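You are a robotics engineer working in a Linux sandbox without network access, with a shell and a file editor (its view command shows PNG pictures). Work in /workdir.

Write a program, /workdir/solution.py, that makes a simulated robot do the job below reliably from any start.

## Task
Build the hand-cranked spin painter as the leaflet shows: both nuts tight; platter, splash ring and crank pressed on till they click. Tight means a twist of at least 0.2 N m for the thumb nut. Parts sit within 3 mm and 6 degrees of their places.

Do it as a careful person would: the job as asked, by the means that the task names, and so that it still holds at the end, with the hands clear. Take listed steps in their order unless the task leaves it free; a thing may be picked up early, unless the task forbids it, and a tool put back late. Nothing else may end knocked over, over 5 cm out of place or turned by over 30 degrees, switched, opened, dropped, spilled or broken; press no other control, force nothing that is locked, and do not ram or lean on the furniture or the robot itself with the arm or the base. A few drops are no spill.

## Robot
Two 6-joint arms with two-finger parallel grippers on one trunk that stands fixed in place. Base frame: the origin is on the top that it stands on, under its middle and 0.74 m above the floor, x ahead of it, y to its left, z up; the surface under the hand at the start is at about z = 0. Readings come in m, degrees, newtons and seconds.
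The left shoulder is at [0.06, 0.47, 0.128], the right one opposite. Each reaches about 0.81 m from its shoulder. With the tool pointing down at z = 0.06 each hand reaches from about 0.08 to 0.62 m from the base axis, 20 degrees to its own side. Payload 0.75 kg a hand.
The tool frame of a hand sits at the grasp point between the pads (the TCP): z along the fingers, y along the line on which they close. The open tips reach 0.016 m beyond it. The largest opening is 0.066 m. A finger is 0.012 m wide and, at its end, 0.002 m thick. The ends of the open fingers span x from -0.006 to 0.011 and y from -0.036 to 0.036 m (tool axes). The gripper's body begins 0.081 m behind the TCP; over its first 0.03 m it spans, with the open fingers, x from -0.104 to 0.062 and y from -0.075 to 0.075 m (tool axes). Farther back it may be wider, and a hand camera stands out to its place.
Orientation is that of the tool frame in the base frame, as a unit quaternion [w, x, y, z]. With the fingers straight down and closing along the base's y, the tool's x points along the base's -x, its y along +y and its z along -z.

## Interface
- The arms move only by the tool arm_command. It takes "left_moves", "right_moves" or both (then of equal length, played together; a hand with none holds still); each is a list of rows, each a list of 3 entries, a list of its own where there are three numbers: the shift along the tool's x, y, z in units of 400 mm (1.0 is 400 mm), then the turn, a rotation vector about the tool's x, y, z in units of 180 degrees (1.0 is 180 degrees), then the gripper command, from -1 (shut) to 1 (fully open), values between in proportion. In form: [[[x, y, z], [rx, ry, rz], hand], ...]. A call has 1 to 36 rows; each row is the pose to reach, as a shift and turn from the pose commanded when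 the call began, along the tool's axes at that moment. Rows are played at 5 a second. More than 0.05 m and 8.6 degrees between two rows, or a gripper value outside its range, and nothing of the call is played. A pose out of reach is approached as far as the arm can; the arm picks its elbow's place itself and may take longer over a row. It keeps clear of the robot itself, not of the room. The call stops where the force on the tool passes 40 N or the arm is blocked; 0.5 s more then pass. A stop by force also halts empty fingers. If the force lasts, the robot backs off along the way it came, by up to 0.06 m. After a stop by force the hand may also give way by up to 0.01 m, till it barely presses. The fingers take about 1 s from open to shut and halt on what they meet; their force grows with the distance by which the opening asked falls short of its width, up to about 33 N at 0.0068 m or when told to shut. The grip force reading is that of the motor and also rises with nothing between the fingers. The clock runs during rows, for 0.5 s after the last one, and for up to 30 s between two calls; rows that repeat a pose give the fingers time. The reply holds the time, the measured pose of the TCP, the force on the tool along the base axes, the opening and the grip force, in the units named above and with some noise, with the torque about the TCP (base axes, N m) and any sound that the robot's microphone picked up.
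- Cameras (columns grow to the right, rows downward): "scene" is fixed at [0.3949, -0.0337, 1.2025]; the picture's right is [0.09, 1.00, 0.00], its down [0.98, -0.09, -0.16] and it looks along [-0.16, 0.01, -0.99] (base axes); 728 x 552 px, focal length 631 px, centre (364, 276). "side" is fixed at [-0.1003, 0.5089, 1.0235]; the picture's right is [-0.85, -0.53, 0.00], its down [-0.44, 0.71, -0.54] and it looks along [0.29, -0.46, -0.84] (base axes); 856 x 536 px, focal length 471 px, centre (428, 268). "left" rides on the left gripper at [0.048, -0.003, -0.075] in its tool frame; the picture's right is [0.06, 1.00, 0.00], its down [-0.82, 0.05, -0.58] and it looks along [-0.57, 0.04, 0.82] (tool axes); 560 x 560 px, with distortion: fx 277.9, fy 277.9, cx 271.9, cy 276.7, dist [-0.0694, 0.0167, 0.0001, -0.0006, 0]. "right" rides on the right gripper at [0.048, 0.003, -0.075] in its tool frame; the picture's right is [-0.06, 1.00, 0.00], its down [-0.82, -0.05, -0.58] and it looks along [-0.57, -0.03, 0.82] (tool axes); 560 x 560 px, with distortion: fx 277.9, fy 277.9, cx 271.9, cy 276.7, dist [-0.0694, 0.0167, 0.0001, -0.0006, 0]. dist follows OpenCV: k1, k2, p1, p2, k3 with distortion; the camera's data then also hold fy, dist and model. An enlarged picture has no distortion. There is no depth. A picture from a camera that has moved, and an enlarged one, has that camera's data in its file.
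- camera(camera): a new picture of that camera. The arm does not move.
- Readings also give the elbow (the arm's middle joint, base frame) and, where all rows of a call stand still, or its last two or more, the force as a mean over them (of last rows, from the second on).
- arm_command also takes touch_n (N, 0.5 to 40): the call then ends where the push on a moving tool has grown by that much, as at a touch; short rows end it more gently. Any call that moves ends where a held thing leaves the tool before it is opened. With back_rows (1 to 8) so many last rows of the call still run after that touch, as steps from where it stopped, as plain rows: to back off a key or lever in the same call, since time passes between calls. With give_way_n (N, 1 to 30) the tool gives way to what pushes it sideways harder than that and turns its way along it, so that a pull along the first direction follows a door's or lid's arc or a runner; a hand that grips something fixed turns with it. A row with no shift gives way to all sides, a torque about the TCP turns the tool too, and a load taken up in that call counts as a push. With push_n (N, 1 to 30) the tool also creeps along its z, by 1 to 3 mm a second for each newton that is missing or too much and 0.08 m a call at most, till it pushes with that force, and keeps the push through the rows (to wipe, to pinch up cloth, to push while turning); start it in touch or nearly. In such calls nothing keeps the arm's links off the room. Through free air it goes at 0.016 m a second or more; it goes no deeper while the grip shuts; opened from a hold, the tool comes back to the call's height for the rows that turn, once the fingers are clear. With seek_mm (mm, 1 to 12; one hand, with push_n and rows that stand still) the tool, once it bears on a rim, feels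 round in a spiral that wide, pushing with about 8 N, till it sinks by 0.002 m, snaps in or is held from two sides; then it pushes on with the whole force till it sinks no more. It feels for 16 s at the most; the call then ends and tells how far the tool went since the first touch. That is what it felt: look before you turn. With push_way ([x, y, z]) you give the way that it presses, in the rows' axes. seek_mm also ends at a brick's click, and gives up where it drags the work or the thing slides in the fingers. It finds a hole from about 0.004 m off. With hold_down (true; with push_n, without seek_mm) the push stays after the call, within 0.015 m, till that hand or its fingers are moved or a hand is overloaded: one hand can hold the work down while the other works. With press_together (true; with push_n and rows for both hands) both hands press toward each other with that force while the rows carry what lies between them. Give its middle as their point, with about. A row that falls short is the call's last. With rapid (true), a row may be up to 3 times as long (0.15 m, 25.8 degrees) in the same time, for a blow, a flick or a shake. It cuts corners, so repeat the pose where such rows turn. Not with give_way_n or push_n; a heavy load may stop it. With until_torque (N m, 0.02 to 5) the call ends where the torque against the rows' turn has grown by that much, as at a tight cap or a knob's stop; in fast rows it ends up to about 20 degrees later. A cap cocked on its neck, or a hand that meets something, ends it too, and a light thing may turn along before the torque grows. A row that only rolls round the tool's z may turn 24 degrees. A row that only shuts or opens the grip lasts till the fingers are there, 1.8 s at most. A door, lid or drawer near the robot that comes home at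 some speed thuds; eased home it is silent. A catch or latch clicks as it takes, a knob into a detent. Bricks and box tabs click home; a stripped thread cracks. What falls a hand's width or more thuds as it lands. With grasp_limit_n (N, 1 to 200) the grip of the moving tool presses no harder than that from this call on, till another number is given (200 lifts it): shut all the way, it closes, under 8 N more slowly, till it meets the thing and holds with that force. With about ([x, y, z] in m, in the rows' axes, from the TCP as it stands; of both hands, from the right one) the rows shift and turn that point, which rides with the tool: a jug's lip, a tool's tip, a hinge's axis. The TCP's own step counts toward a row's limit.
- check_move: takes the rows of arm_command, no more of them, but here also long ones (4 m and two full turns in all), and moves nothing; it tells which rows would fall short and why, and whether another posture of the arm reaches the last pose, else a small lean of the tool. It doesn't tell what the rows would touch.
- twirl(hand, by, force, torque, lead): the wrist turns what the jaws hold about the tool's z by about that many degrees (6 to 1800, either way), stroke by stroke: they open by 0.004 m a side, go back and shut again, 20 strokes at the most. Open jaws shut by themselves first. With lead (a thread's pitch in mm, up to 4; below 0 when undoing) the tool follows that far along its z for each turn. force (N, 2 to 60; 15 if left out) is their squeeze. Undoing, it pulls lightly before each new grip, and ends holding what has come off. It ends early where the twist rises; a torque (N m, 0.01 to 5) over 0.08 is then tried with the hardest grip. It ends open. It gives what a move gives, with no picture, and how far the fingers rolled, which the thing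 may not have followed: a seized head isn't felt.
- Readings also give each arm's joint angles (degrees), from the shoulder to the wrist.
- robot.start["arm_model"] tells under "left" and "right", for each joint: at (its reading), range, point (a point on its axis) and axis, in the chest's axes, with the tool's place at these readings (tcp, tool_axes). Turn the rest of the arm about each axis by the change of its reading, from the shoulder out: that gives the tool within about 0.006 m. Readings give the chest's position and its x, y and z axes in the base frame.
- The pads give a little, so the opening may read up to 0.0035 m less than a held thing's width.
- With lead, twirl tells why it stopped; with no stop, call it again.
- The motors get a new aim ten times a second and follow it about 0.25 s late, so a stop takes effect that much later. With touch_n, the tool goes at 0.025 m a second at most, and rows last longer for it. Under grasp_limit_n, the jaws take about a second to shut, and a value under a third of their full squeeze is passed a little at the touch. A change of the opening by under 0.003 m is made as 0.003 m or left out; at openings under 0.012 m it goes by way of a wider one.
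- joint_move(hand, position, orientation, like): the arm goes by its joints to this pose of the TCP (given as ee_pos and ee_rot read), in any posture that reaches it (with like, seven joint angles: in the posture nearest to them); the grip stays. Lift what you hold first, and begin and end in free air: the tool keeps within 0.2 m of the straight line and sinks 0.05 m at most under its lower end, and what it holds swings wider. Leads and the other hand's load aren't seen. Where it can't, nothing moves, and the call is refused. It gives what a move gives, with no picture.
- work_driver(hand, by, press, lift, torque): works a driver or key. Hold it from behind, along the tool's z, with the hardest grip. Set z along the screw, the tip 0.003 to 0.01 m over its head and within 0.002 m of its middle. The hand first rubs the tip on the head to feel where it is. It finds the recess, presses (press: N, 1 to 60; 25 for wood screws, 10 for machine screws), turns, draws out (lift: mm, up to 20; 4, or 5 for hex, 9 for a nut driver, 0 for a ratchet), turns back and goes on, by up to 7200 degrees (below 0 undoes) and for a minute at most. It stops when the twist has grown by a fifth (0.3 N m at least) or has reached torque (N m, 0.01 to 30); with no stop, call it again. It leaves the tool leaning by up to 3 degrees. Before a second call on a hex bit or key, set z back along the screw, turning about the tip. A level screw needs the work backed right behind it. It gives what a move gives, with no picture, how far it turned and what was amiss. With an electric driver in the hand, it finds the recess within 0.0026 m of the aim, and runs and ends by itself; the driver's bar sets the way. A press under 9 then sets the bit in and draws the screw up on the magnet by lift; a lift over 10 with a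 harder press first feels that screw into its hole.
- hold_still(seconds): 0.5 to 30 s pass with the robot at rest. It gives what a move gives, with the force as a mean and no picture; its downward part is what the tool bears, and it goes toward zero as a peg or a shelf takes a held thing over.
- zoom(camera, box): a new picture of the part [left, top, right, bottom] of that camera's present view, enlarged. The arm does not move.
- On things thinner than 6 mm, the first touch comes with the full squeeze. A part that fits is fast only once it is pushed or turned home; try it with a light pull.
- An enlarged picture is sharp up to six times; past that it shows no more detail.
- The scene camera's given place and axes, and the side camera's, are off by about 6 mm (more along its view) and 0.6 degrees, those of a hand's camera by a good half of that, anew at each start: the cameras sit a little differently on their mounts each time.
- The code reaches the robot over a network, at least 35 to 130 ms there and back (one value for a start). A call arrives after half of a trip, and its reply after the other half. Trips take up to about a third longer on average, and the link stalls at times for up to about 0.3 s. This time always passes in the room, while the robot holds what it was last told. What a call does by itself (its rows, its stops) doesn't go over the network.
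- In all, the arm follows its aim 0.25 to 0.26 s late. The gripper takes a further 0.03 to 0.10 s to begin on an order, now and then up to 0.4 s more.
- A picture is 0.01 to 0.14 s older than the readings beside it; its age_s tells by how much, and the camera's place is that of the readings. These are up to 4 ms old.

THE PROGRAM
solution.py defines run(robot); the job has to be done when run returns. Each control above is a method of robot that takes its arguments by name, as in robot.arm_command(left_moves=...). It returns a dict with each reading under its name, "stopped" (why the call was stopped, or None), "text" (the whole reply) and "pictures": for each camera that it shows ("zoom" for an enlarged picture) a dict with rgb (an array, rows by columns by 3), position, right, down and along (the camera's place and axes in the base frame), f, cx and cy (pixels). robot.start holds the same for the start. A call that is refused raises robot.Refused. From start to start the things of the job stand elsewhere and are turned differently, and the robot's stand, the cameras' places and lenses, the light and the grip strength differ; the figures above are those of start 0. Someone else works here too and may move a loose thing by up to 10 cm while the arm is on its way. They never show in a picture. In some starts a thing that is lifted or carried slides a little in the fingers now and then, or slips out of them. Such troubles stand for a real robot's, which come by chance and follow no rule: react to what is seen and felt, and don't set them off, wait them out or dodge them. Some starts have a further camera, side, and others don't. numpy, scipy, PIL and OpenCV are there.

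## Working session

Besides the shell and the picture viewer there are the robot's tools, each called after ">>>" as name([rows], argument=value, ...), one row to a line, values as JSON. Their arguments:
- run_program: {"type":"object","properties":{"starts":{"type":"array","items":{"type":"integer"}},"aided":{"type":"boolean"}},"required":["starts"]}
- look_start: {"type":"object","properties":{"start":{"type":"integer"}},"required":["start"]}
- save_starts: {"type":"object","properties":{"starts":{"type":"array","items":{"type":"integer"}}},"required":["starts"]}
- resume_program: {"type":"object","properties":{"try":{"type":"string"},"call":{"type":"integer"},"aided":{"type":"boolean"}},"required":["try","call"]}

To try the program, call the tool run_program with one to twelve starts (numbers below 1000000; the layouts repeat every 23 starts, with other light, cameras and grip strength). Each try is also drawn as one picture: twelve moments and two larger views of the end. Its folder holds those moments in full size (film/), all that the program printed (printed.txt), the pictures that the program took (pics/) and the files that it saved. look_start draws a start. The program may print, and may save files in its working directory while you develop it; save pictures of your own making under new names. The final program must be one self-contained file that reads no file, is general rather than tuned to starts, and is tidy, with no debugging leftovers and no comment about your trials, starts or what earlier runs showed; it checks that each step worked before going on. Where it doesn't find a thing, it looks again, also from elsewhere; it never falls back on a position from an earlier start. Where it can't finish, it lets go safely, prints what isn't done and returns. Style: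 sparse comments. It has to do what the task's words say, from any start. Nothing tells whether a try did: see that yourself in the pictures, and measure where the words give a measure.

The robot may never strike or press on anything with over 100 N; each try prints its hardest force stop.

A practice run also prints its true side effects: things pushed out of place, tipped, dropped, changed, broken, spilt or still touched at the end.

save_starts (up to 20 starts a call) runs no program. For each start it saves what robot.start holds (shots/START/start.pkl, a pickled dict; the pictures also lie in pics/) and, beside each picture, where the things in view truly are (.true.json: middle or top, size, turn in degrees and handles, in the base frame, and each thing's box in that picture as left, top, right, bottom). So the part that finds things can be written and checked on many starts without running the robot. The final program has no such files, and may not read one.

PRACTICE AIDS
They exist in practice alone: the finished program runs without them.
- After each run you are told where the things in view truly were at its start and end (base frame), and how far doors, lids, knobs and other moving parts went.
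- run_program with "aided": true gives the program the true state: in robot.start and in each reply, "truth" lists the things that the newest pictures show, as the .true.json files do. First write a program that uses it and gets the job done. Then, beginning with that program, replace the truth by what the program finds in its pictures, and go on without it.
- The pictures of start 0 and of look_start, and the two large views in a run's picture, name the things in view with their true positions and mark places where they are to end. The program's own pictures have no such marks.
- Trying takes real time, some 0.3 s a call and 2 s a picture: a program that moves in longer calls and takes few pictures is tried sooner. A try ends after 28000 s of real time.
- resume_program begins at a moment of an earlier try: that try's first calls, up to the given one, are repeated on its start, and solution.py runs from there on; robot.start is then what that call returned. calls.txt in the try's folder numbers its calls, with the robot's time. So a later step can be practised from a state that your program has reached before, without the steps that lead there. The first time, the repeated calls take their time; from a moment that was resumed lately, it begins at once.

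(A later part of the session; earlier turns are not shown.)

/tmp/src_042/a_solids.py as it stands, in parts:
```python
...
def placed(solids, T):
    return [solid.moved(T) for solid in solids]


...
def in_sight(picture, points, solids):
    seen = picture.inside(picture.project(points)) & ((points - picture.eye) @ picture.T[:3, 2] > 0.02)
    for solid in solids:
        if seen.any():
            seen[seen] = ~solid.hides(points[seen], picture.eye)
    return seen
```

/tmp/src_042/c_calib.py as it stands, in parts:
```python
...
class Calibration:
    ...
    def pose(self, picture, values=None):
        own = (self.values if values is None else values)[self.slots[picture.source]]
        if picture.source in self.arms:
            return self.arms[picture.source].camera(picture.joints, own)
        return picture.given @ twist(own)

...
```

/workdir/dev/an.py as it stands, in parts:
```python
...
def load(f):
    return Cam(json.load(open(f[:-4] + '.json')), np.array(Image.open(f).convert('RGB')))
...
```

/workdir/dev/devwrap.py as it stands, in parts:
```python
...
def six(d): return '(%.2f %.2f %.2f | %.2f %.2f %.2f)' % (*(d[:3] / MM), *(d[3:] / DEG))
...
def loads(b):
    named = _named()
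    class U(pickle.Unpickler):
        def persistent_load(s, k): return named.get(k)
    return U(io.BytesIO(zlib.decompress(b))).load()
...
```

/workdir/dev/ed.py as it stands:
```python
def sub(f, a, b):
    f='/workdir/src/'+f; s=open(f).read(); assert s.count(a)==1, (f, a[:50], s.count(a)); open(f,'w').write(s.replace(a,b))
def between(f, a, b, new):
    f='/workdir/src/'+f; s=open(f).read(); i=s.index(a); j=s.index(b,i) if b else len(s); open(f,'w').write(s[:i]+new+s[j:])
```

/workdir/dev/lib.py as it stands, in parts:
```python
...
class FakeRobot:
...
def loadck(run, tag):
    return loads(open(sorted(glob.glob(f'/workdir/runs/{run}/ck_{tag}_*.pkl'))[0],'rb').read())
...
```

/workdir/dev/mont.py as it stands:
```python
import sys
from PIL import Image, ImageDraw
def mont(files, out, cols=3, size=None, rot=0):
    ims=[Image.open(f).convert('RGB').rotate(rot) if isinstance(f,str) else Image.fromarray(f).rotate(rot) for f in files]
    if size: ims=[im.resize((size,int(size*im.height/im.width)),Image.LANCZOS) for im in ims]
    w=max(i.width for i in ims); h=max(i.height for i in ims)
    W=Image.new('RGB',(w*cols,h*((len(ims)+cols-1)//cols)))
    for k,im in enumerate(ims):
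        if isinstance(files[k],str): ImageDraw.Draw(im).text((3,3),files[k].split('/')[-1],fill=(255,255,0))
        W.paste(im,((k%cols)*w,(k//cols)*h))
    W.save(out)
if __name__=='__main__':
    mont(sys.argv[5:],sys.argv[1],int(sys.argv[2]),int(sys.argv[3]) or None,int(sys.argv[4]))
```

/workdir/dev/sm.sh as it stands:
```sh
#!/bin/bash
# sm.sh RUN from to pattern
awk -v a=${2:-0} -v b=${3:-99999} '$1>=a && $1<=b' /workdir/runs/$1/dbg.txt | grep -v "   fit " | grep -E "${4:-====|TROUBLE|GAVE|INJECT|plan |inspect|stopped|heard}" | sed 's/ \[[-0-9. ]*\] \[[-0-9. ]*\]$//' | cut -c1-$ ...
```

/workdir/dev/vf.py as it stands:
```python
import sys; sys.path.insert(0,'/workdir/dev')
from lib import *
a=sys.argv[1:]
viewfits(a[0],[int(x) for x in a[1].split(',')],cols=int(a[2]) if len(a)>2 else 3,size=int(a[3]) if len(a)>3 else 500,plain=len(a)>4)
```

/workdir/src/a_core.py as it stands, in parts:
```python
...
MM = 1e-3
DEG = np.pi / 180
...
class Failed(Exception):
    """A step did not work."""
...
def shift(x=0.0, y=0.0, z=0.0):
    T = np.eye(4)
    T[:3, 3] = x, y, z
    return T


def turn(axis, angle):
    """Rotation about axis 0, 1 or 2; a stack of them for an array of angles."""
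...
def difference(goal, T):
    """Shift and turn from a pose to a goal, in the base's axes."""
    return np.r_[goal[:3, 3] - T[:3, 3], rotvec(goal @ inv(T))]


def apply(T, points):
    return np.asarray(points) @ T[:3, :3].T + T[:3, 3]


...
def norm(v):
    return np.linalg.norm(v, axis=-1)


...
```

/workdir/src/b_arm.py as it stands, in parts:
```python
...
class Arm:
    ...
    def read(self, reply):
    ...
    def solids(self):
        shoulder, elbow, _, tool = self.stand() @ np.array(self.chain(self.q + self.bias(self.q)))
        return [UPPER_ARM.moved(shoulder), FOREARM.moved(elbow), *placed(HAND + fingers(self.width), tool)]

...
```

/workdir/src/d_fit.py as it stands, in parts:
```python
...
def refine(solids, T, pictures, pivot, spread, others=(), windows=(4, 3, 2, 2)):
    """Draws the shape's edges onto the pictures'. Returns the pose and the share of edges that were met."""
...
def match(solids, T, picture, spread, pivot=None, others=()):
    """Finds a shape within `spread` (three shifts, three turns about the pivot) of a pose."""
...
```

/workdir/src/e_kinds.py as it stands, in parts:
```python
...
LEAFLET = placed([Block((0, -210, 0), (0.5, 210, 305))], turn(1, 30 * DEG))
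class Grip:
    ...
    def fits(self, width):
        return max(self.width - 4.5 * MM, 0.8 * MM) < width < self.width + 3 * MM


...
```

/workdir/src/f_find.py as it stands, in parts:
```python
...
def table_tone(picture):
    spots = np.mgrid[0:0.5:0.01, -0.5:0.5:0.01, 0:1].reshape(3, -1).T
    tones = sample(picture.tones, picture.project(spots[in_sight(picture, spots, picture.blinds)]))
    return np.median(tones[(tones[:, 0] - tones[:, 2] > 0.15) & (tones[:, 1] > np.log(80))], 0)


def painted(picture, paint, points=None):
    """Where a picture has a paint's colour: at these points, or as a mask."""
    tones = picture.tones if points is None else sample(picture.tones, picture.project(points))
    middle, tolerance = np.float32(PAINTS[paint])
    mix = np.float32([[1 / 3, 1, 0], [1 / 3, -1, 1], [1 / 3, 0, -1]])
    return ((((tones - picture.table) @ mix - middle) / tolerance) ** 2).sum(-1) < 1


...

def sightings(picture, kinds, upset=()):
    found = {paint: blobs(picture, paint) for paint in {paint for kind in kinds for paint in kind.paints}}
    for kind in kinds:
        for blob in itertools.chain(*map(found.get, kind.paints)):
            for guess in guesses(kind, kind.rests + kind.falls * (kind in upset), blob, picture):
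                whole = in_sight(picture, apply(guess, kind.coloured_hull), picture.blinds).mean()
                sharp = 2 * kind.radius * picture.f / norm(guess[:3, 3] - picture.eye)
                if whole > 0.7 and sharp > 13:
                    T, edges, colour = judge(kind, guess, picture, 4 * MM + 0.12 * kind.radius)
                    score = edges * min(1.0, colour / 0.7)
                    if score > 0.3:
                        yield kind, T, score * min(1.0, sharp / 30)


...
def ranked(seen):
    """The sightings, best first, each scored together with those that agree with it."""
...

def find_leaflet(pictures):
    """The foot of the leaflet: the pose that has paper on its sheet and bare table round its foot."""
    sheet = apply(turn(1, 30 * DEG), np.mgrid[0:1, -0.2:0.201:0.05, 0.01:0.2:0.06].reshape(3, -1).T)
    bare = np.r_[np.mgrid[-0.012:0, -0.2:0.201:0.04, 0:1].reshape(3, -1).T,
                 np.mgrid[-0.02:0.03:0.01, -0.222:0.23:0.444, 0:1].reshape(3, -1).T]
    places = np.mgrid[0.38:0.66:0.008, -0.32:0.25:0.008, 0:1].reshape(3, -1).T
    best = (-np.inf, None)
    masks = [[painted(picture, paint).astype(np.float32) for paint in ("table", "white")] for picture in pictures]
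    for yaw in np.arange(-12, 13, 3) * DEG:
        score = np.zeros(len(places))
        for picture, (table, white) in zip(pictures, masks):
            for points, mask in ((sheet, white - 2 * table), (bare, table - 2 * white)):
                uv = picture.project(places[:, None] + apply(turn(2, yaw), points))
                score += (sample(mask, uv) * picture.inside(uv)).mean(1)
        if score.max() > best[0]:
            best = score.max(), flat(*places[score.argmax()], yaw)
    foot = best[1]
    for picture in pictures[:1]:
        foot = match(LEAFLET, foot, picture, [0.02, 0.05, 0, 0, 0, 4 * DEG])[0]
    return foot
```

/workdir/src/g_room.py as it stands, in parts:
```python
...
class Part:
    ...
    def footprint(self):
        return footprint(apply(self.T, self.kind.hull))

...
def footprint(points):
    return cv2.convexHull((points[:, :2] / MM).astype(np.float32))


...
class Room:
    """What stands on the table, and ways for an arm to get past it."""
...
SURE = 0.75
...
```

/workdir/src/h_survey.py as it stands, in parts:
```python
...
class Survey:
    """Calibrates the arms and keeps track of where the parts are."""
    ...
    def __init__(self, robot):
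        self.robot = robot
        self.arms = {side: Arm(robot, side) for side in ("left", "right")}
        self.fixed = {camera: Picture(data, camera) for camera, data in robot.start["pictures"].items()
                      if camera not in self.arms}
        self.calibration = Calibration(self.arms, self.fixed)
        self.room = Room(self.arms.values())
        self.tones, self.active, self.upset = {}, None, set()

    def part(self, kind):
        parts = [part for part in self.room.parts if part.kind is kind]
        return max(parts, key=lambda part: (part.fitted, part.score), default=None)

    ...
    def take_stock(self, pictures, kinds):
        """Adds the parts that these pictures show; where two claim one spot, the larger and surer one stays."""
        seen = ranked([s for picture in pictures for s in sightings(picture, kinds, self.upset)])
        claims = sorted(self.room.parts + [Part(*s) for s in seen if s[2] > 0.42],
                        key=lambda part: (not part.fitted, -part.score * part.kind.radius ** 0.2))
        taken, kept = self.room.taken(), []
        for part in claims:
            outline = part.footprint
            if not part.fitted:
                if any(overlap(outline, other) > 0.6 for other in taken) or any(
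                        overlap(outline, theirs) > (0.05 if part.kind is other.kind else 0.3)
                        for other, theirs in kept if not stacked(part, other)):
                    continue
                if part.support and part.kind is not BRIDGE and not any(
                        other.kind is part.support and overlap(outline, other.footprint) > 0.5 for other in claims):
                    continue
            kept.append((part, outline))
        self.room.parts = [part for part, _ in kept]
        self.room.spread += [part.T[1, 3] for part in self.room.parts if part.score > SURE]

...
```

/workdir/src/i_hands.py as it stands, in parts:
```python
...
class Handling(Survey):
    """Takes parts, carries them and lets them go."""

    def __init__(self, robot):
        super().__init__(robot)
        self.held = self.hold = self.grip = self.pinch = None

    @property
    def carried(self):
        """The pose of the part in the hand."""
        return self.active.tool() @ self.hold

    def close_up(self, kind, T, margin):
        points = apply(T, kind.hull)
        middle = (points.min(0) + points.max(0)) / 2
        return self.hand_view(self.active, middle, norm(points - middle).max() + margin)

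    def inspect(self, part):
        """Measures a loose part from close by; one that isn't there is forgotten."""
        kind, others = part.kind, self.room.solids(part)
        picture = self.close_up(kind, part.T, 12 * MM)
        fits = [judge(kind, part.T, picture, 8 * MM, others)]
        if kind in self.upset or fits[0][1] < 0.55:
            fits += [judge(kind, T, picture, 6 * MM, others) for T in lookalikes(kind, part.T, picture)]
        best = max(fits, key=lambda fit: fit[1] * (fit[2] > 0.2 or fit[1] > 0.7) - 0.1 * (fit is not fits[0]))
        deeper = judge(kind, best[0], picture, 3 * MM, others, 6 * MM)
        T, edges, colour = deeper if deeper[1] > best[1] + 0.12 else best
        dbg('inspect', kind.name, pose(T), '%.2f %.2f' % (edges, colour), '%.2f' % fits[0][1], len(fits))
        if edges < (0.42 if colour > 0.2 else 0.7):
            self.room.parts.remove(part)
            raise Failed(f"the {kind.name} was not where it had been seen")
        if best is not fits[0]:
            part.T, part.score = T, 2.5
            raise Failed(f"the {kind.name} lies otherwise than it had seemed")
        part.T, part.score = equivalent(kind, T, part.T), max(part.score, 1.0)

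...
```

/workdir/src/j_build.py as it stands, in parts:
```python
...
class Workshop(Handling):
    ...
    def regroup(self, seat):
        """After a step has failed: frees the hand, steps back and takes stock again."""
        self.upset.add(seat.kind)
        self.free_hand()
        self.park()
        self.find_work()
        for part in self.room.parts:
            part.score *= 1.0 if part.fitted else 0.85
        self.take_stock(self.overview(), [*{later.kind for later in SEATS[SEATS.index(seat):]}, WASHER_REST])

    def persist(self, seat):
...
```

```bash
cd /workdir/dev; head -24 ../runs/047_start29/dbg.txt | grep -v "fit " | cut -c1-100; ls ../runs/047_start29/pics | head -40 | tr '\n' ' '; ./sm.sh 047_start25 900 9999 "====|TROUBLE|GAVE|plan |inspect|stopped|check" 120 | head -90
```

```text
 155 bridge plate [418.7 29.6 12.0 | -90.1 tilt 0.0] 1.26
 155 splash ring [445.5 288.4 0.0 | 0.0 tilt 0.0] 1.44
 155 base [283.1 5.9 0.0 | -91.6 tilt 0.0] 1.16
 155 splash tub [213.0 281.1 0.0 | 0.0 tilt 0.0] 1.37
 155 platter [206.0 469.2 0.0 | 77.8 tilt 0.0] 1.38
 155 small blank canvas [344.9 490.3 0.0 | 61.3 tilt 0.0] 1.4
 155 washer [489.0 -116.6 13.0 | 0.0 tilt 0.0] 1.47
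 155 washer [499.1 -167.7 13.0 | 0.0 tilt 0.0] 1.45
 155 crank [309.9 -452.1 12.0 | -62.2 tilt 90.0] 1.1
 155 thumb nut [107.6 47.6 0.0 | 5.8 tilt 0.0] 1.42
 155 long spacer [309.4 -301.6 0.0 | 0.0 tilt 0.0] 1.45
 155 long spacer [319.3 -227.7 0.0 | 0.0 tilt 0.0] 1.39
 155 medium gear [404.3 -396.9 0.0 | 0.1 tilt 0.0] 1.07
 155 axle collar [274.1 -250.1 0.0 | 0.0 tilt 0.0] 1.32
 155 thumb nut [501.4 117.8 0.0 | -1.3 tilt 0.0] 1.18
 155 small gear [178.6 -205.5 0.0 | -3.5 tilt 0.0] 1.07
 155 washer rest [491.1 -138.7 0.0 | 101.1 tilt 0.0] 0.83
 155 axle collar [39.4 -333.1 0.0 | 0.0 tilt 0.0] 0.96
 155 axle collar [522.2 -469.9 0.0 | 0.0 tilt 0.0] 0.92
 155 washer rest [-82.6 -39.6 0.0 | 103.6 tilt 0.0] 0.51
 155 washer rest [-117.4 -145.2 0.0 | 102.0 tilt 0.0] 0.51
 155 platter [19.3 -57.3 0.0 | 85.0 tilt 0.0] 0.47
 155 bridge rest [418.7 29.6 0.0 | -90.1 tilt 0.0] 9.0
000_left.json 000_left.png 000_right.json 000_right.png 000_scene.json 000_scene.png 000_side.json 000_side.png 006_scene.json 006_scene.png 007_side.json 007_side.png 008_zoom.json 008_zoom.png 009_zoom.json 009_zoom.png 010_zoom.json 010_zoom.png 011_zoom.json 011_zoom.png 012_zoom.json 012_zoom.png 013_zoom.json 013_zoom.png 014_zoom.json 014_zoom.png 015_zoom.json 015_zoom.png 016_zoom.json 016_zoom.png 017_zoom.json 017_zoom.png 018_zoom.json 018_zoom.png 019_zoom.json 019_zoom.png 023_left.json 023_left.png 027_left.json 027_left.png  922 check washer (0.15 -0.45 -0.43 | 0.00 0.00 -0.00) 0.84 0.46 excess -0.4
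 922 ==== seat 11 thumb nut real 1506 clock 959.8
 922 plan thumb nut [476.4 54.1 0.0 | 11.1 tilt 0.0] relay [155.0 105.0 0.0 | -75.0 tilt 0.0] left 3.7 1.6 0.4
 925 inspect thumb nut [477.0 53.2 0.0 | 13.1 tilt 0.0] 0.80 1.00 0.80 1
 953 plan thumb nut [155.0 104.4 0.0 | 105.0 tilt 0.0] direct left 1.7 0.0 1.7
 958 inspect thumb nut [155.5 103.9 0.0 | 105.1 tilt 0.0] 0.77 1.00 0.77 1
 985    [arm_command] stopped in row 8 (left hand): the held thing left the tool; the commanded pose is now the measured
 985 TROUBLE the part slipped out of the fingers 
1008 check thumb nut (0.24 -0.38 7.02 | 0.00 0.00 -0.98) 0.76 1.00 excess 7.0
1075    [arm_command] stopped in row 12 (left hand): the torque grew by the amount asked; the commanded pose is now the 
1087 check thumb nut (0.46 -0.11 -0.29 | 0.00 0.00 4.29) 0.77 0.50 excess -0.3
1087 ==== seat 12 thumb nut real 2036 clock 1200.7
1087 plan thumb nut [331.0 146.6 18.0 | -2.8 tilt 0.0] relay [95.0 75.0 0.0 | -105.0 tilt 0.0] left 4.2 2.5 0.0
1089 inspect thumb nut [326.6 147.3 18.0 | 3.7 tilt 0.0] 0.05 0.00 0.05 20
1089 TROUBLE the thumb nut was not where it had been seen 
1108 plan thumb nut [324.0 151.5 18.0 | 1.1 tilt 0.0] relay [95.0 75.0 0.0 | 180.0 tilt 0.0] left 3.6 1.7 0.3
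1110 inspect thumb nut [322.3 152.6 18.0 | -9.4 tilt 0.0] 0.10 0.00 0.10 20
1110 TROUBLE the thumb nut was not where it had been seen 
1129 plan thumb nut [324.1 151.5 18.0 | 1.6 tilt 0.0] relay [95.0 75.0 0.0 | -90.0 tilt 0.0] left 5.6 3.5 0.4
1131 inspect thumb nut [318.7 156.6 18.0 | 17.6 tilt 0.0] 0.09 0.00 0.09 20
1131 TROUBLE the thumb nut was not where it had been seen 
1150 plan thumb nut [324.3 151.4 18.0 | -8.7 tilt 0.0] relay [95.0 75.0 0.0 | 0.0 tilt 0.0] left 3.0 0.8 0.6
1152 inspect thumb nut [318.2 158.3 18.0 | -13.1 tilt 0.0] 0.09 0.00 0.09 20
1152 TROUBLE the thumb nut was not where it had been seen 
1171 plan thumb nut [324.3 151.4 18.0 | -7.5 tilt 0.0] relay [95.0 75.0 0.0 | 180.0 tilt 0.0] left 5.3 2.8 0.9
1173 inspect thumb nut [324.3 151.4 18.0 | -7.5 tilt 0.0] 0.00 0.00 0.00 20
1173 TROUBLE the thumb nut was not where it had been seen 
1192 plan thumb nut [324.3 151.4 18.0 | -7.4 tilt 0.0] relay [155.0 45.0 0.0 | -75.0 tilt 0.0] left 5.1 3.0 0.4
1194 inspect thumb nut [318.4 155.4 18.0 | -11.7 tilt 0.0] 0.09 0.00 0.09 20
1194 TROUBLE the thumb nut was not where it had been seen 
1213 plan thumb nut [324.2 151.5 18.0 | 0.6 tilt 0.0] relay [95.0 75.0 0.0 | 15.0 tilt 0.0] left 5.8 3.8 0.4
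1215 inspect thumb nut [321.9 152.7 18.0 | -15.7 tilt 0.0] 0.05 0.00 0.05 20
1215 TROUBLE the thumb nut was not where it had been seen 
1234 plan thumb nut [324.4 151.4 18.0 | -1.8 tilt 0.0] relay [95.0 75.0 -0.0 | 0.0 tilt 0.0] left 7.4 3.9 1.8
1236 inspect thumb nut [321.1 145.3 18.0 | 19.1 tilt 0.0] 0.05 0.00 0.05 20
1236 TROUBLE the thumb nut was not where it had been seen 
1236 GAVE UP
1237 ==== seat 13 splash tub real 2544 clock 1404.3
1237 plan splash tub [76.6 200.7 0.0 | 0.0 tilt 0.0] direct left 0.1 0.0 0.1
1242 inspect splash tub [76.8 201.3 0.0 | 0.0 tilt 0.0] 0.69 1.00 0.69 1
1272 check splash tub (-0.70 -0.55 -0.05 | -0.05 0.08 -0.00) 0.74 1.00 excess 0.1
1272 ==== seat 14 platter real 2588 clock 1436.7
1272 plan platter [203.0 500.3 0.0 | 85.2 tilt 0.0] direct left 0.9 0.4 0.4
1277 inspect platter [203.0 500.4 0.0 | 89.4 tilt 0.0] 0.71 1.00 0.71 1
1331 check platter (-0.18 -0.15 0.43 | -0.95 1.03 -0.04) 0.52 1.00 excess 1.4
1334 check platter (0.24 -0.05 -0.12 | -0.45 0.04 -0.11) 0.80 1.00 excess 0.2
1334 ==== seat 15 small blank canvas real 2695 clock 1494.0
1334 plan small blank canvas [531.9 379.5 0.0 | 41.1 tilt 0.0] direct left 0.7 0.0 0.7
1339 inspect small blank canvas [532.4 379.1 0.0 | 41.2 tilt 0.0] 0.66 1.00 0.66 1
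1380 check small blank canvas (-0.43 -1.26 -1.07 | -1.01 0.32 0.14) 0.75 1.00 excess -0.5
1380 ==== seat 16 splash ring real 2754 clock 1538.6
1380 plan splash ring [404.4 309.4 0.0 | 0.0 tilt 0.0] direct left 1.2 0.0 1.2
1385 inspect splash ring [404.8 308.4 0.0 | 0.0 tilt 0.0] 0.80 0.97 0.80 1
1417 check splash ring (0.27 -0.15 -0.00 | -0.02 -0.08 -0.00) 0.80 1.00 excess 0.1
1441 check splash ring (0.64 -0.45 -1.39 | -0.05 -0.09 0.00) 0.80 1.00 excess -1.3
1441 ==== seat 17 crank real 2875 clock 1596.3
1441 plan crank [656.8 -242.3 12.0 | -9.1 tilt 90.0] relay [380.0 -270.0 12.0 | -0.0 tilt 90.0] right 24.1 2.1 1.8
1444 inspect crank [657.8 -242.0 12.0 | -9.4 tilt 90.0] 0.55 1.00 0.55 1
1470 plan crank [380.0 -269.8 12.0 | -0.0 tilt 90.0] relay [380.0 -270.0 -0.0 | -75.0 tilt 0.0] right 20.3 13.0 7.1
1472 inspect crank [380.0 -269.5 12.0 | -4.5 tilt 90.0] 0.60 0.97 0.60 1
1493 plan crank [379.8 -269.9 -0.0 | -75.0 tilt 0.0] direct right 0.2 0.1 0.1
1498 inspect crank [379.6 -269.7 -0.0 | -74.4 tilt 0.0] 0.57 1.00 0.57 1
1551 check crank (0.02 0.25 -0.32 | 0.27 0.39 0.14) 0.68 0.83 excess -0.2
```

View /workdir/runs/047_start29/pics/000_scene.png

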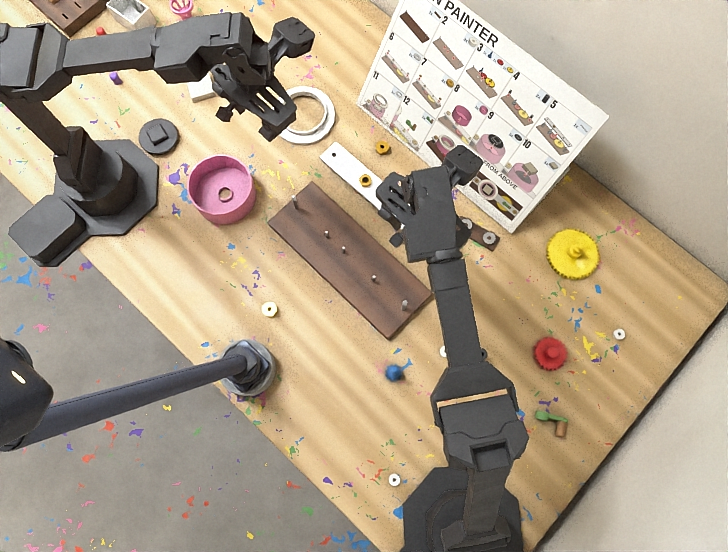

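```bash
cd /workdir/dev; cat > p5.py <<'EOF'
import sys; sys.path.insert(0,'/workdir/dev')
from lib import *
ws=loadck('047_start29',0); print('leaflet',pose(ws.room.leaflet)); print(footprint(apply(ws.room.leaflet,Room.TENT)).reshape(-1,2))
ws=loadck('047_start25',12)
for p in ws.room.parts: print(p.kind.name,pose(p.T),round(p.score,2),p.fitted)
import glob
for r in sorted(glob.glob('/workdir/runs/04[2-7]*')):
    try:
        ws=loadck(r.split('/')[-1],0); f=loads(open(r+'/fits.pkl','rb').read())[0]; print(r[-12:],pose(ws.room.leaflet),f['by'][0],round(f['out'][1],2), six(difference(f['out'][0],f['T'])))
    except Exception as e: pass
EOF
python p5.py; python vf.py 047_start29 0 1 728; ./sm.sh 047_start25 0 420 "====|TROUBLE|GAVE|plan |inspect|stopped|check|peck|reach" 130 | head -70
```

```text
leaflet [532.8 -138.4 0.0 | 0.1 tilt 0.0]
[[ 838.13 -348.01]
 [ 838.07 -303.01]
 [ 837.6    41.99]
 [ 837.56   71.99]
 [ 830.06   71.98]
 [ 717.56   71.83]
 [ 682.56   71.78]
 [ 577.56   71.64]
 [ 532.56   71.58]
 [ 532.58   56.58]
 [ 532.66   -3.42]
 [ 533.13 -348.42]
 [ 540.63 -348.41]
 [ 570.63 -348.37]
 [ 710.63 -348.18]
 [ 815.63 -348.04]]
bridge plate [294.5 30.5 53.0 | -89.7 tilt 0.0] 2.0 True
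large gear [294.3 -36.8 26.0 | 99.5 tilt 0.0] 2.0 True
medium gear [293.8 43.7 26.0 | 98.0 tilt 0.0] 2.0 True
small gear [293.8 89.3 26.0 | -89.2 tilt 0.0] 2.0 True
base [294.1 30.6 0.0 | -89.7 tilt 0.0] 1.18 True
washer [292.7 175.0 61.0 | -89.7 tilt 0.0] 2.0 True
washer [295.0 -114.8 61.0 | -89.7 tilt 0.0] 2.0 True
long spacer [293.1 175.7 18.0 | -89.7 tilt 0.0] 2.0 True
long spacer [294.6 -113.9 18.0 | -89.7 tilt 0.0] 2.0 True
axle collar [293.4 89.4 18.0 | -89.7 tilt 0.0] 2.0 True
axle collar [293.6 44.2 18.0 | -89.7 tilt 0.0] 2.0 True
axle collar [294.1 -37.1 18.0 | -89.7 tilt 0.0] 2.0 True
splash tub [76.6 200.8 0.0 | 0.0 tilt 0.0] 1.4 False
small blank canvas [531.9 379.5 0.0 | 41.1 tilt 0.0] 1.42 False
platter [202.9 500.3 0.0 | 88.0 tilt 0.0] 1.36 False
washer rest [472.5 -73.4 0.0 | 77.4 tilt 0.0] 1.3 False
splash ring [404.4 309.4 0.0 | 0.0 tilt 0.0] 1.21 False
thumb nut [331.0 146.6 18.0 | -2.8 tilt 0.0] 1.19 False
crank [656.6 -242.2 12.0 | -9.2 tilt 90.0] 0.92 False
thumb nut [214.8 278.3 0.0 | 6.8 tilt 0.0] 0.58 False
axle collar [25.0 45.6 10.0 | -153.5 tilt 90.0] 0.45 False
thumb nut [495.1 -176.9 13.1 | 126.8 tilt 90.0] 0.42 False
small blank canvas [-112.2 117.1 0.0 | 62.4 tilt 0.0] 0.34 False
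axle collar [335.8 -159.4 10.0 | -139.9 tilt 90.0] 0.38 False
platter [22.8 -36.5 0.0 | 81.5 tilt 0.0] 0.22 False
thumb nut [293.7 175.5 63.0 | -85.4 tilt 0.0] 2.0 True
s/042_start2 [522.1 30.9 0.0 | -0.4 tilt 0.0] find_leaflet 0.85 (-1.92 6.88 0.00 | 0.00 0.00 -0.38)
s/042_start5 [536.3 -82.1 0.0 | 0.1 tilt 0.0] find_leaflet 0.85 (-3.69 -2.14 0.00 | 0.00 0.00 0.15)
s/043_start7 [530.4 -104.7 0.0 | 1.7 tilt 0.0] find_leaflet 0.84 (-1.62 7.26 0.00 | 0.00 0.00 -1.32)
s/043_start8 [534.3 30.4 0.0 | -1.4 tilt 0.0] find_leaflet 0.85 (-5.67 -1.57 0.00 | 0.00 0.00 1.63)
/045_start10 [438.6 40.2 0.0 | 0.4 tilt 0.0] find_leaflet 0.91 (2.60 0.24 0.00 | 0.00 0.00 0.44)
s/045_start9 [531.1 -63.8 0.0 | -0.7 tilt 0.0] find_leaflet 0.86 (-0.87 8.18 0.00 | 0.00 0.00 -0.66)
/046_start11 [530.9 24.5 0.0 | 0.1 tilt 0.0] find_leaflet 0.88 (-1.07 8.52 0.00 | 0.00 0.00 0.12)
/046_start28 [538.4 -70.7 0.0 | 0.3 tilt 0.0] find_leaflet 0.86 (-1.64 1.27 0.00 | 0.00 0.00 0.26)
/046_start30 [520.3 -111.6 0.0 | 1.6 tilt 0.0] find_leaflet 0.79 (-3.65 0.37 0.00 | 0.00 0.00 1.55)
/046_start31 [528.1 27.5 0.0 | -1.9 tilt 0.0] find_leaflet 0.89 (-3.94 3.54 0.00 | 0.00 0.00 1.07)
/047_start23 [470.4 -11.4 0.0 | 0.7 tilt 0.0] find_leaflet 0.86 (2.38 4.58 0.00 | 0.00 0.00 0.74)
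/047_start24 [533.9 24.5 0.0 | 0.1 tilt 0.0] find_leaflet 0.82 (-6.09 8.51 0.00 | 0.00 0.00 0.11)
/047_start25 [513.3 46.6 0.0 | -0.3 tilt 0.0] find_leaflet 0.81 (-2.68 38.59 0.00 | 0.00 0.00 -3.26)
/047_start26 [534.0 26.0 0.0 | 0.3 tilt 0.0] find_leaflet 0.68 (-13.96 10.00 0.00 | 0.00 0.00 0.35)
/047_start27 [527.8 7.4 0.0 | 0.3 tilt 0.0] find_leaflet 0.82 (3.78 -0.64 0.00 | 0.00 0.00 0.26)
/047_start29 [532.8 -138.4 0.0 | 0.1 tilt 0.0] find_leaflet 0.28 (-7.15 13.58 0.00 | 0.00 0.00 -5.92)
  69 ==== seat 0 axle collar real 167 clock 88.7
  69 plan axle collar [236.0 -368.7 0.0 | 0.0 tilt 0.0] direct right 1.7 0.4 1.3
  74 inspect axle collar [235.9 -368.8 0.0 | 0.0 tilt 0.0] 0.80 1.00 0.80 1
  95 peck [0. 0.] (-0.81 0.54 28.60 | 1.25 -0.26 0.58) -0.2 [3.1 8.5 4.3]
 112 peck [ 0.25 -0.25] (0.33 -0.45 24.96 | 0.67 0.11 0.37) -3.9 [4.8 9.2 0.4]
 124 check axle collar (-0.33 0.02 -0.01 | 0.00 0.00 0.00) 0.88 1.00 excess -0.0
 124 ==== seat 1 axle collar real 238 clock 164.9
 124 plan axle collar [209.4 -296.4 0.0 | 0.0 tilt 0.0] direct right 0.4 0.0 0.4
 129 inspect axle collar [211.5 -297.8 0.0 | 0.0 tilt 0.0] 0.11 0.00 0.11 22
 129 TROUBLE the axle collar was not where it had been seen 
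 147 plan axle collar [510.6 -321.1 0.0 | 0.0 tilt 0.0] direct right 0.4 0.0 0.4
 152 inspect axle collar [511.1 -321.3 0.0 | 0.0 tilt 0.0] 0.83 1.00 0.83 22
 176 peck [0. 0.] (-0.17 0.36 22.68 | 0.77 -0.19 -0.14) -6.2 [3.8 7.6 0.6]
 188 check axle collar (-0.43 0.06 -0.04 | 0.00 0.00 0.00) 0.91 1.00 excess -0.0
 188 ==== seat 2 axle collar real 349 clock 239.1
 188 plan axle collar [145.9 -360.8 0.0 | 0.0 tilt 0.0] direct right 3.8 2.0 1.8
 193 inspect axle collar [146.0 -360.5 0.0 | 0.0 tilt 0.0] 0.86 1.00 0.86 22
 219 peck [0. 0.] (0.06 0.94 28.43 | 0.94 -0.23 -0.13) -0.4 [3.7 4.9 3.6]
 234 peck [ 0.  -0.5] (0.87 0.24 28.04 | 2.22 -3.81 1.12) -0.2 [5.1 8.9 3.7]
 239 peckW [1.28 1.37] (1.24 2.29 28.12 | 2.31 0.70 -0.03) -0.5 [ -4.7 -10.8   3.2]
 263 peck [-0.5 -0.5] (-0.51 -0.39 28.65 | 0.94 -0.50 0.24) -0.2 [-0.8 -1.4  8.3]
 268 peckW [0.46 0.91] (0.90 1.46 28.13 | 0.12 -0.00 0.15) -0.9 [3.9 9.7 6.7]
 285 peck [ 0.5  -1.25] (1.07 -0.52 28.87 | 1.42 -0.49 0.54) 0.1 [ 5.9 13.2  3.2]
 289 peckW [2.21 1.8 ] (1.66 1.28 28.39 | -0.77 2.98 -0.95) -0.1 [-2.3 -3.7  5.2]
 298 peck [-1.5  0.5] (-2.28 0.74 29.03 | -0.46 0.82 0.12) 0.2 [ 3.8 10.6  2.9]
 301 peckW [-1.41  2.9 ] (-1.65 2.97 28.52 | 1.24 1.12 -0.07) -0.2 [2.5 5.5 6.5]
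 314 peck [-0.25 -1.5 ] (-0.23 -1.09 29.86 | 1.69 0.05 0.29) 1.2 [4.3 8.1 3.1]
 320 peckW [-0.73  0.99] (-1.02 1.70 29.02 | 0.07 3.74 -1.41) 0.7 [2.9 8.  7.3]
 334 peck [-1.  1.] (-1.03 2.02 29.06 | 1.54 -0.05 0.51) 0.3 [3.5 8.9 5.2]
 340 peckW [-1.06  3.93] (-0.80 4.26 28.81 | -0.02 -0.63 0.53) -0.1 [-2.6 -7.8  4.2]
 354 peck [-1.5 -0.5] (-1.37 -0.73 29.05 | -0.68 -0.37 0.78) 0.2 [3.  8.  5.4]
 358 peckW [-1.38  0.49] (-0.70 1.59 29.01 | 0.50 -0.44 0.39) 0.1 [4.2 9.3 5.8]
 361 TROUBLE the axle collar does not go on 
 394 check axle collar (1.10 0.93 1.71 | 0.00 0.00 0.00) 0.07 0.00 excess 1.7
 397 check axle collar (0.33 -0.76 -5.18 | 0.00 0.00 -0.00) 0.12 0.00 excess -5.2
 400 check axle collar (-0.38 -0.70 -5.34 | 0.00 0.00 -0.00) 0.15 0.00 excess -5.3
 400 plan axle collar [144.5 -360.7 0.0 | 0.0 tilt 0.0] direct right 5.8 4.0 1.8
 404    [arm_command] right hand out of reach, approached as far as the arm can: row 12 (row 12: the arm would meet the robot's bo
 404 TROUBLE the arm fell short of a pose 
```

View /workdir/v/f.png

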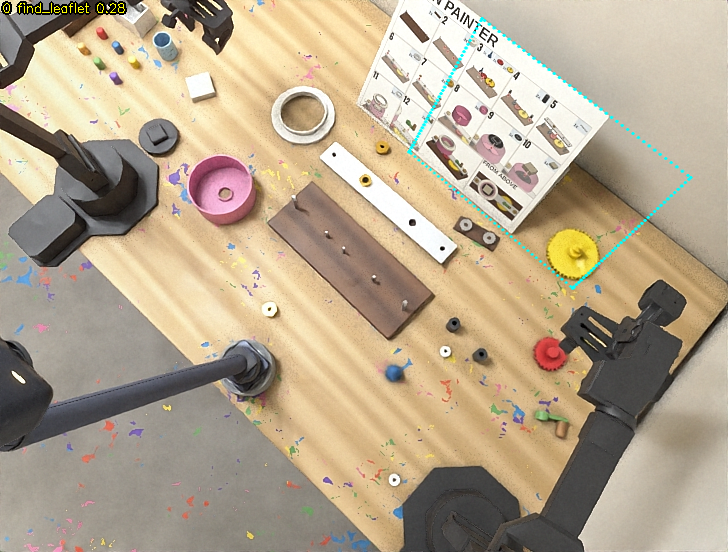

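```bash
cd /workdir/dev; awk '$1>=188 && $1<=240' ../runs/047_start25/dbg.txt | grep -vE "fit.*inspect" | cut -c1-150;  ./sm.sh 047_start25 404 520 "====|TROUBLE|plan |check|peck|sight" 170; ls ../shots | tr '\n' ' '; python -c "
import json;print([t['name'] for t in json.load(open(__import__('glob').glob('/workdir/shots/0/pics/*scene.true.json')[0]))][:30])"
```

```text
 188       fit 72 spot pic 74 (-0.43 0.06 -0.04 | 0.00 0.00 0.00) 0.91
 188 check axle collar (-0.43 0.06 -0.04 | 0.00 0.00 0.00) 0.91 1.00 excess -0.0
 188 ==== seat 2 axle collar real 349 clock 239.1
 188 plan axle collar [145.9 -360.8 0.0 | 0.0 tilt 0.0] direct right 3.8 2.0 1.8 [ 52.  -8. 147.  -0.  63.  -2.] [ 65.  45.  58. -10.  94. -36.]
 190       fit 73 track pic 75 (-0.08 -0.29 0.00 | 0.00 0.00 0.04) 0.71
 191       fit 74 sight pic 76 (0.02 0.13 0.00 | 0.00 0.00 -0.00) 0.77
 191 sight (0.02 0.13 0.00 | 0.00 0.00 -0.00) 0.77
 193 inspect axle collar [146.0 -360.5 0.0 | 0.0 tilt 0.0] 0.86 1.00 0.86 22
 194    approach [-0.64  1.75 14.74] [1.  0.3 1.2]
 195    approach [-0.82  1.86  8.49] [0.2 0.6 2.4]
 196    approach [-0.55  0.41  4.44] [0.4 1.7 2.4]
 197    approach [-0.42  0.36  1.6 ] [-0.8 -0.7  1.6]
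 198    approach [0.24 0.17 0.24] [-1.9 -1.6  1.1]
 199 grasp width 0.0185 0.02 32.8
 201       fit 98 feel pic 78 (0.97 0.52 -0.48 | 0.18 -0.54 0.14) 0.75
 201 feel axle collar (-1.04 -0.59 0.12 | 0.40 -0.42 0.00) 0.75 width 0.0185
 201    carry (149.14 319.47 43.01 | 0.25 0.53 46.01)
 203       fit 99 feel pic 79 (-0.01 -0.01 0.07 | 0.08 -0.01 0.01) 0.76
 203 feel axle collar (0.03 0.01 -0.07 | 0.04 -0.07 0.00) 0.76 width 0.0185
 203    carry (0.57 -3.50 -10.05 | -1.17 0.27 -0.15)
 205       fit 100 feel pic 80 (-0.02 0.02 -0.07 | 0.14 0.17 -0.05) 0.76
 205 feel axle collar (-0.05 0.01 0.06 | -0.13 -0.18 -0.00) 0.76 width 0.0185
 205    carry (-0.09 -1.49 -3.80 | -0.69 -0.10 -0.22)
 206       fit 101 track pic 81 (-0.03 0.28 0.00 | 0.00 0.00 -0.02) 0.70
 207    approach [-0.38  1.59 13.87] [3.2 6.  1. ]
 208    approach [-0.63  1.65  7.98] [2.9 4.5 1.3]
 209    approach [-1.    1.26  4.38] [2.7 6.1 1.3]
 210    approach [0.42 0.78 3.28] [1.2 2.8 1.4]
 211    approach [ 0.13 -0.87 -0.03] [1.8 6.  1.2]
 213    approach [-0.88  1.76  7.77] [3.3 7.8 0.7]
 214    approach [ 0.32 -0.02  4.07] [3.2 8.6 0.3]
 215    approach [ 0.45 -0.29  1.58] [3.6 6.2 1.2]
 216    approach [-0.52  0.15 -0.42] [ 1.8  5.4 -0.1]
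 217    lower [-0.57  0.64  4.66] [3.3 5.7 1.5]
 218    lower [0.07 0.96 3.9 ] [3.7 4.9 3.6]
 219       fit 102 feel pic 82 (-0.00 -0.02 0.03 | -0.20 0.04 -0.03) 0.82
 219 feel axle collar (0.03 0.01 -0.02 | -0.10 0.18 0.00) 0.82 width 0.0185
 219 peck [0. 0.] (0.06 0.94 28.43 | 0.94 -0.23 -0.13) -0.4 [3.7 4.9 3.6]
 221       fit 103 feel pic 83 (0.01 0.02 -0.01 | 0.17 -0.09 0.05) 0.79
 221 feel axle collar (-0.02 -0.01 0.00 | 0.14 -0.14 0.00) 0.79 width 0.0185
 222       fit 104 track pic 84 (0.06 -0.15 0.00 | 0.00 0.00 0.05) 0.70
 223    approach [-0.55  0.23  5.32] [ 3.7  9.  -0.4]
 224    approach [ 0.78 -0.56  1.93] [ 3.8  8.8 -0.2]
 225    approach [ 0.62 -1.02 -0.79] [ 3.5  7.5 -0.8]
 227    approach [0.99 0.65 9.09] [2.7 8.1 0.5]
 228    approach [ 0.83 -0.02  5.78] [2.7 7.4 0.2]
 229    approach [0.97 0.25 2.81] [2.7 6.9 0. ]
 230    approach [0.2  0.29 1.19] [3.  5.7 0.2]
 231    approach [ 0.11  0.29 -0.31] [3.6 6.6 0.4]
 232    lower [-0.07  0.82  5.59] [1.6 4.9 0.9]
 233    lower [0.41 0.61 3.5 ] [5.1 8.9 3.7]
 234       fit 105 feel pic 85 (0.46 0.14 0.04 | 1.00 -3.45 1.27) 0.75
 234 feel axle collar (0.01 -0.48 -0.04 | 3.81 0.00 -0.00) 0.75 width 0.0185
 234 peck [ 0.  -0.5] (0.87 0.24 28.04 | 2.22 -3.81 1.12) -0.2 [5.1 8.9 3.7]
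 236    lower [-0.12  0.36  3.84] [ -3.4 -10.4   0.3]
 237    lower [-0.04  0.44  3.85] [ -5.4 -10.6   2.4]
 238    lower [0.06 0.54 3.83] [ -4.7 -10.8   3.2]
 239       fit 106 feel pic 86 (-0.11 0.38 -0.21 | 2.22 0.43 -0.12) 0.68
 239 feel axle collar (-0.44 -0.01 0.06 | 0.17 -2.26 -0.00) 0.68 width 0.0185
 239 peckW [1.28 1.37] (1.24 2.29 28.12 | 2.31 0.70 -0.03) -0.5 [ -4.7 -10.8   3.2]
 404 TROUBLE the arm fell short of a pose 
 427 check axle collar (0.47 -0.81 -3.89 | 0.00 0.00 0.00) 0.16 0.00 excess -3.9
 430 check axle collar (-0.30 -0.17 -6.01 | 0.00 0.00 0.00) 0.18 0.00 excess -6.0
 433 check axle collar (0.25 -0.71 -6.23 | 0.00 0.00 0.00) 0.17 0.00 excess -6.2
 433 plan axle collar [144.5 -360.7 0.0 | 0.0 tilt 0.0] direct right 5.9 4.1 1.8
 436 sight (0.07 -0.67 0.00 | 0.00 0.00 -0.00) 0.73
 461 peck [0. 0.] (0.48 0.62 23.52 | 1.37 -0.33 0.91) -5.2 [3.3 6.7 2.1]
 472 check axle collar (-0.33 -0.88 0.23 | 0.00 0.00 -0.00) 0.89 1.00 excess 0.2
 472 ==== seat 3 small gear real 808 clock 549.2
0 1 10 11 2 3 4 5 6 7 8 9 Traceback (most recent call last):
  File "<string>", line 2, in <module>
    import json;print([t['name'] for t in json.load(open(__import__('glob').glob('/workdir/shots/0/pics/*scene.true.json')[0]))][:30])
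                       ~^^^^^^^^
TypeError: string indices must be integers, not 'str'
```

```bash
cd /workdir/dev; cat > /tmp/p.py <<'EOF'
from ed import *
between('f_find.py','def find_leaflet',None,'''def find_leaflet(pictures):
    """The foot of the leaflet: the pose at which the pictures show the sheet's outline, with paper inside it."""
    sheet = apply(turn(1, 30 * DEG), np.mgrid[0:1, -0.2:0.201:0.02, 0.01:0.3:0.02].reshape(3, -1).T)

    def merit(T, picture):
        points = apply(T, sheet)
        seen = in_sight(picture, points, picture.blinds)
        paper = (painted(picture, "white", points) * 1.0 - painted(picture, "table", points)) @ seen / len(sheet)
        return refine(LEAFLET, T, [picture], T, np.array([0.01, 0.01, 0, 0, 0, DEG]))[1] * seen.mean() + 0.4 * paper

    starts = np.mgrid[0.4:0.66:0.05, -0.3:0.25:0.06, 0:1].reshape(3, -1).T
    fits = [match(LEAFLET, shift(*start), pictures[0], [0.035, 0.04, 0, 0, 0, 4 * DEG])[0] for start in starts]
    return max(fits, key=lambda T: sum(merit(T, picture) for picture in pictures))
''')
sub('f_find.py','def sightings(picture, kinds, upset=()):','def sightings(picture, kinds, upset, screens):')
sub('f_find.py','apply(guess, kind.coloured_hull), picture.blinds).mean()','apply(guess, kind.coloured_hull), [*screens, *picture.blinds]).mean()')
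sub('h_survey.py','''        seen = ranked([s for picture in pictures for s in sightings(picture, kinds, self.upset)])
        claims = sorted(self.room.parts + [Part(*s) for s in seen if s[2] > 0.42],
                        key=lambda part: (not part.fitted, -part.score * part.kind.radius ** 0.2))
''','''        screens = [solid for part in self.work for solid in part.solids]
        seen = ranked([s for picture in pictures for s in sightings(picture, kinds, self.upset, screens)])
        seen = [Part(*s) for s in seen if s[2] > 0.42]
        for part, missed in itertools.product(seen, self.missed):
            part.score *= 0.55 if part.kind is missed.kind and norm((part.T - missed.T)[:3, 3]) < 15 * MM else 1.0
        claims = sorted(self.room.parts + seen, key=lambda part: (not part.fitted, -part.score * part.kind.radius ** 0.2))
''')
sub('h_survey.py','self.tones, self.active, self.upset = {}, None, set()','self.tones, self.active, self.upset, self.missed = {}, None, set(), []')
sub('h_survey.py','''    def part(self, kind):''','''    @property
    def work(self):
        return [part for part in self.room.parts if part.fitted]

    def part(self, kind):''')
sub('j_build.py','''    @property
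    def work(self):
        return [part for part in self.room.parts if part.fitted]

''','')
sub('i_hands.py','''            self.room.parts.remove(part)
            raise Failed(f"the {kind.name} was not''','''            self.room.parts.remove(part)
            self.missed.append(part)
            raise Failed(f"the {kind.name} was not''')
sub('j_build.py','''        for part in self.room.parts:
            part.score *= 1.0 if part.fitted else 0.85
''','''        for part in self.room.parts:
            part.score = max(0.85 * part.score, 1.05 * SURE * (part.score > SURE))
        self.room.parts = [part for part in self.room.parts if part.fitted or part.score > 0.3]
''')
EOF
PYTHONPATH=. python /tmp/p.py; sed -n '/^class Picture/,/^def /p' ../src/a_core.py ../src/a_solids.py; cat > p6.py <<'EOF'
import sys; sys.path.insert(0,'/workdir/dev')
from lib import *
import time
class R: pass
def fixed(start):
    rb=R(); rb.start=start; sv=Survey(rb); out=[]
    for cam,p in sv.fixed.items():
        p.T=p.given; p.masks=placed([s for a in sv.arms.values() for s in a.solids()],inv(p.T)); p.table=table_tone(p); out.append(p)
    return out
ims=[]
for d in sys.argv[1:]:
    start=pickle.load(open(d+'/start.pkl','rb')) if 'shots' in d else FakeRobot(d).start
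    ps=fixed(start); t=time.time(); T=find_leaflet(ps); s=[refine(LEAFLET,T,[p],T,np.array([0.01,0.01,0,0,0,DEG]))[1] for p in ps]
    print(d[-12:],[p.source for p in ps],pose(T),np.round(s,2),round(time.time()-t,1),flush=True)
EOF
(python p6.py ../shots/* > /tmp/a.txt 2>&1 &); python p6.py ../runs/04[5-7]*; cat /tmp/a.txt
```

```text
class Picture:
    """A picture with its lens and the camera's pose."""

    def __init__(self, data, source):
        self.source, self.rgb = source, data["rgb"]
        self.f, self.centre = data["f"], np.array([data["cx"], data["cy"]]) - 0.5
        self.dist = np.array(data.get("dist", np.zeros(5)), float)
        self.size = np.array(self.rgb.shape[1::-1])
        axes = np.array([data["right"], data["down"], data["along"]]).T
        self.given = frame(Rotation.from_matrix(axes).as_matrix(), data["position"])
        self.T, self.joints, self.table, self.masks = self.given, None, None, []

    def tones(self):
        return cv2.GaussianBlur(np.log(self.rgb.astype(np.float32) + 20), (0, 0), 0.7)

    @property
    def blinds(self):
        """The robot's own pieces that stand in the view."""
        return placed(self.masks, self.T)

    @property
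    def eye(self):
        return self.T[:3, 3]

    def project(self, points):
        Y = (points - self.eye) @ self.T[:3, :3]
        x, y = np.moveaxis(Y[..., :2] / np.maximum(Y[..., 2:], 1e-3), -1, 0)
        k1, k2, p1, p2 = self.dist[:4]
        r = np.minimum(x * x + y * y, 3)
        g = 1 + k1 * r + k2 * r * r
        return self.centre + self.f * np.stack([x * g + 2 * p1 * x * y + p2 * (r + 2 * x * x),
                                                y * g + 2 * p2 * x * y + p1 * (r + 2 * y * y)], -1)

    def rays(self, uv):
        """Directions, in the camera's frame, of these pixels."""
        n = (np.reshape(uv, (-1, 1, 2)) - self.centre) / self.f
        n = cv2.undistortPointsIter(n, np.eye(3), self.dist, None, None, (3, 20, 1e-9))
        return np.c_[n[:, 0], np.ones(len(n))]

    def ground(self, uv, z=0.0):
        return on_plane(self.T, self.rays(uv), z)

    def inside(self, uv, margin=3):
        return np.all((uv > margin) & (uv < self.size - 1 - margin), -1)


def on_plane(T, rays, z=0.0):
/045_start10 ['scene', 'side'] [439.3 43.6 0.0 | 0.5 tilt 0.0] [0.94 0.42] 5.0
s/045_start9 ['scene', 'side'] [547.1 -61.6 0.0 | -1.0 tilt 0.0] [0.87 0.29] 6.4
/046_start11 ['scene', 'side'] [530.1 9.6 0.0 | 0.9 tilt 0.0] [0.85 0.55] 6.6
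/046_start28 ['scene', 'side'] [544.6 -63.0 0.0 | 0.2 tilt 0.0] [0.83 0.45] 7.0
/046_start30 ['scene', 'side'] [511.1 -107.1 0.0 | 1.3 tilt 0.0] [0.8 0.4] 6.4
/046_start31 ['scene', 'side'] [531.6 35.1 0.0 | -2.3 tilt 0.0] [0.86 0.56] 6.8
/047_start23 ['scene', 'side'] [461.3 -11.4 0.0 | 0.7 tilt 0.0] [0.87 0.15] 6.5
/047_start24 ['scene', 'side'] [542.9 28.2 0.0 | -0.1 tilt 0.0] [0.83 0.61] 5.8
/047_start25 ['scene', 'side'] [506.2 50.4 0.0 | 0.1 tilt 0.0] [0.8  0.49] 6.1
/047_start26 ['scene', 'side'] [540.9 19.2 0.0 | -0.3 tilt 0.0] [0.7  0.57] 6.3
/047_start27 ['scene', 'side'] [528.7 11.8 0.0 | 0.1 tilt 0.0] [0.68 0.86] 6.8
/047_start29 ['scene', 'side'] [537.5 22.9 0.0 | -0.2 tilt 0.0] [0.86 0.63] 5.3
../shots/0 ['scene', 'side'] [484.1 -12.0 0.0 | 0.8 tilt 0.0] [0.87 0.67] 5.5
../shots/1 ['scene', 'side'] [549.8 7.7 0.0 | 0.5 tilt 0.0] [0.79 0.54] 5.9
../shots/10 ['scene', 'side'] [438.3 44.0 0.0 | 0.3 tilt 0.0] [0.95 0.53] 5.7
../shots/11 ['scene', 'side'] [528.4 11.2 0.0 | 0.0 tilt 0.0] [0.82 0.64] 6.7
../shots/2 ['scene', 'side'] [522.2 31.1 0.0 | -0.4 tilt 0.0] [0.88 0.77] 6.4
../shots/3 ['scene', 'side'] [522.7 17.9 0.0 | -0.0 tilt 0.0] [0.78 0.52] 7.0
../shots/4 ['scene', 'side'] [532.1 4.6 0.0 | 0.3 tilt 0.0] [0.79 0.78] 7.3
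../shots/5 ['scene', 'side'] [535.7 -79.4 0.0 | 0.3 tilt 0.0] [0.86 0.58] 5.9
../shots/6 ['scene', 'side'] [546.8 31.9 0.0 | -0.6 tilt 0.0] [0.84 0.31] 6.2
../shots/7 ['scene', 'side'] [535.3 -102.5 0.0 | 2.2 tilt 0.0] [0.81 0.59] 6.6
../shots/8 ['scene', 'side'] [540.5 24.5 0.0 | -0.7 tilt 0.0] [0.83 0.39] 6.2
../shots/9 ['scene', 'side'] [546.9 -61.6 0.0 | -1.0 tilt 0.0] [0.82 0.36] 6.2
```

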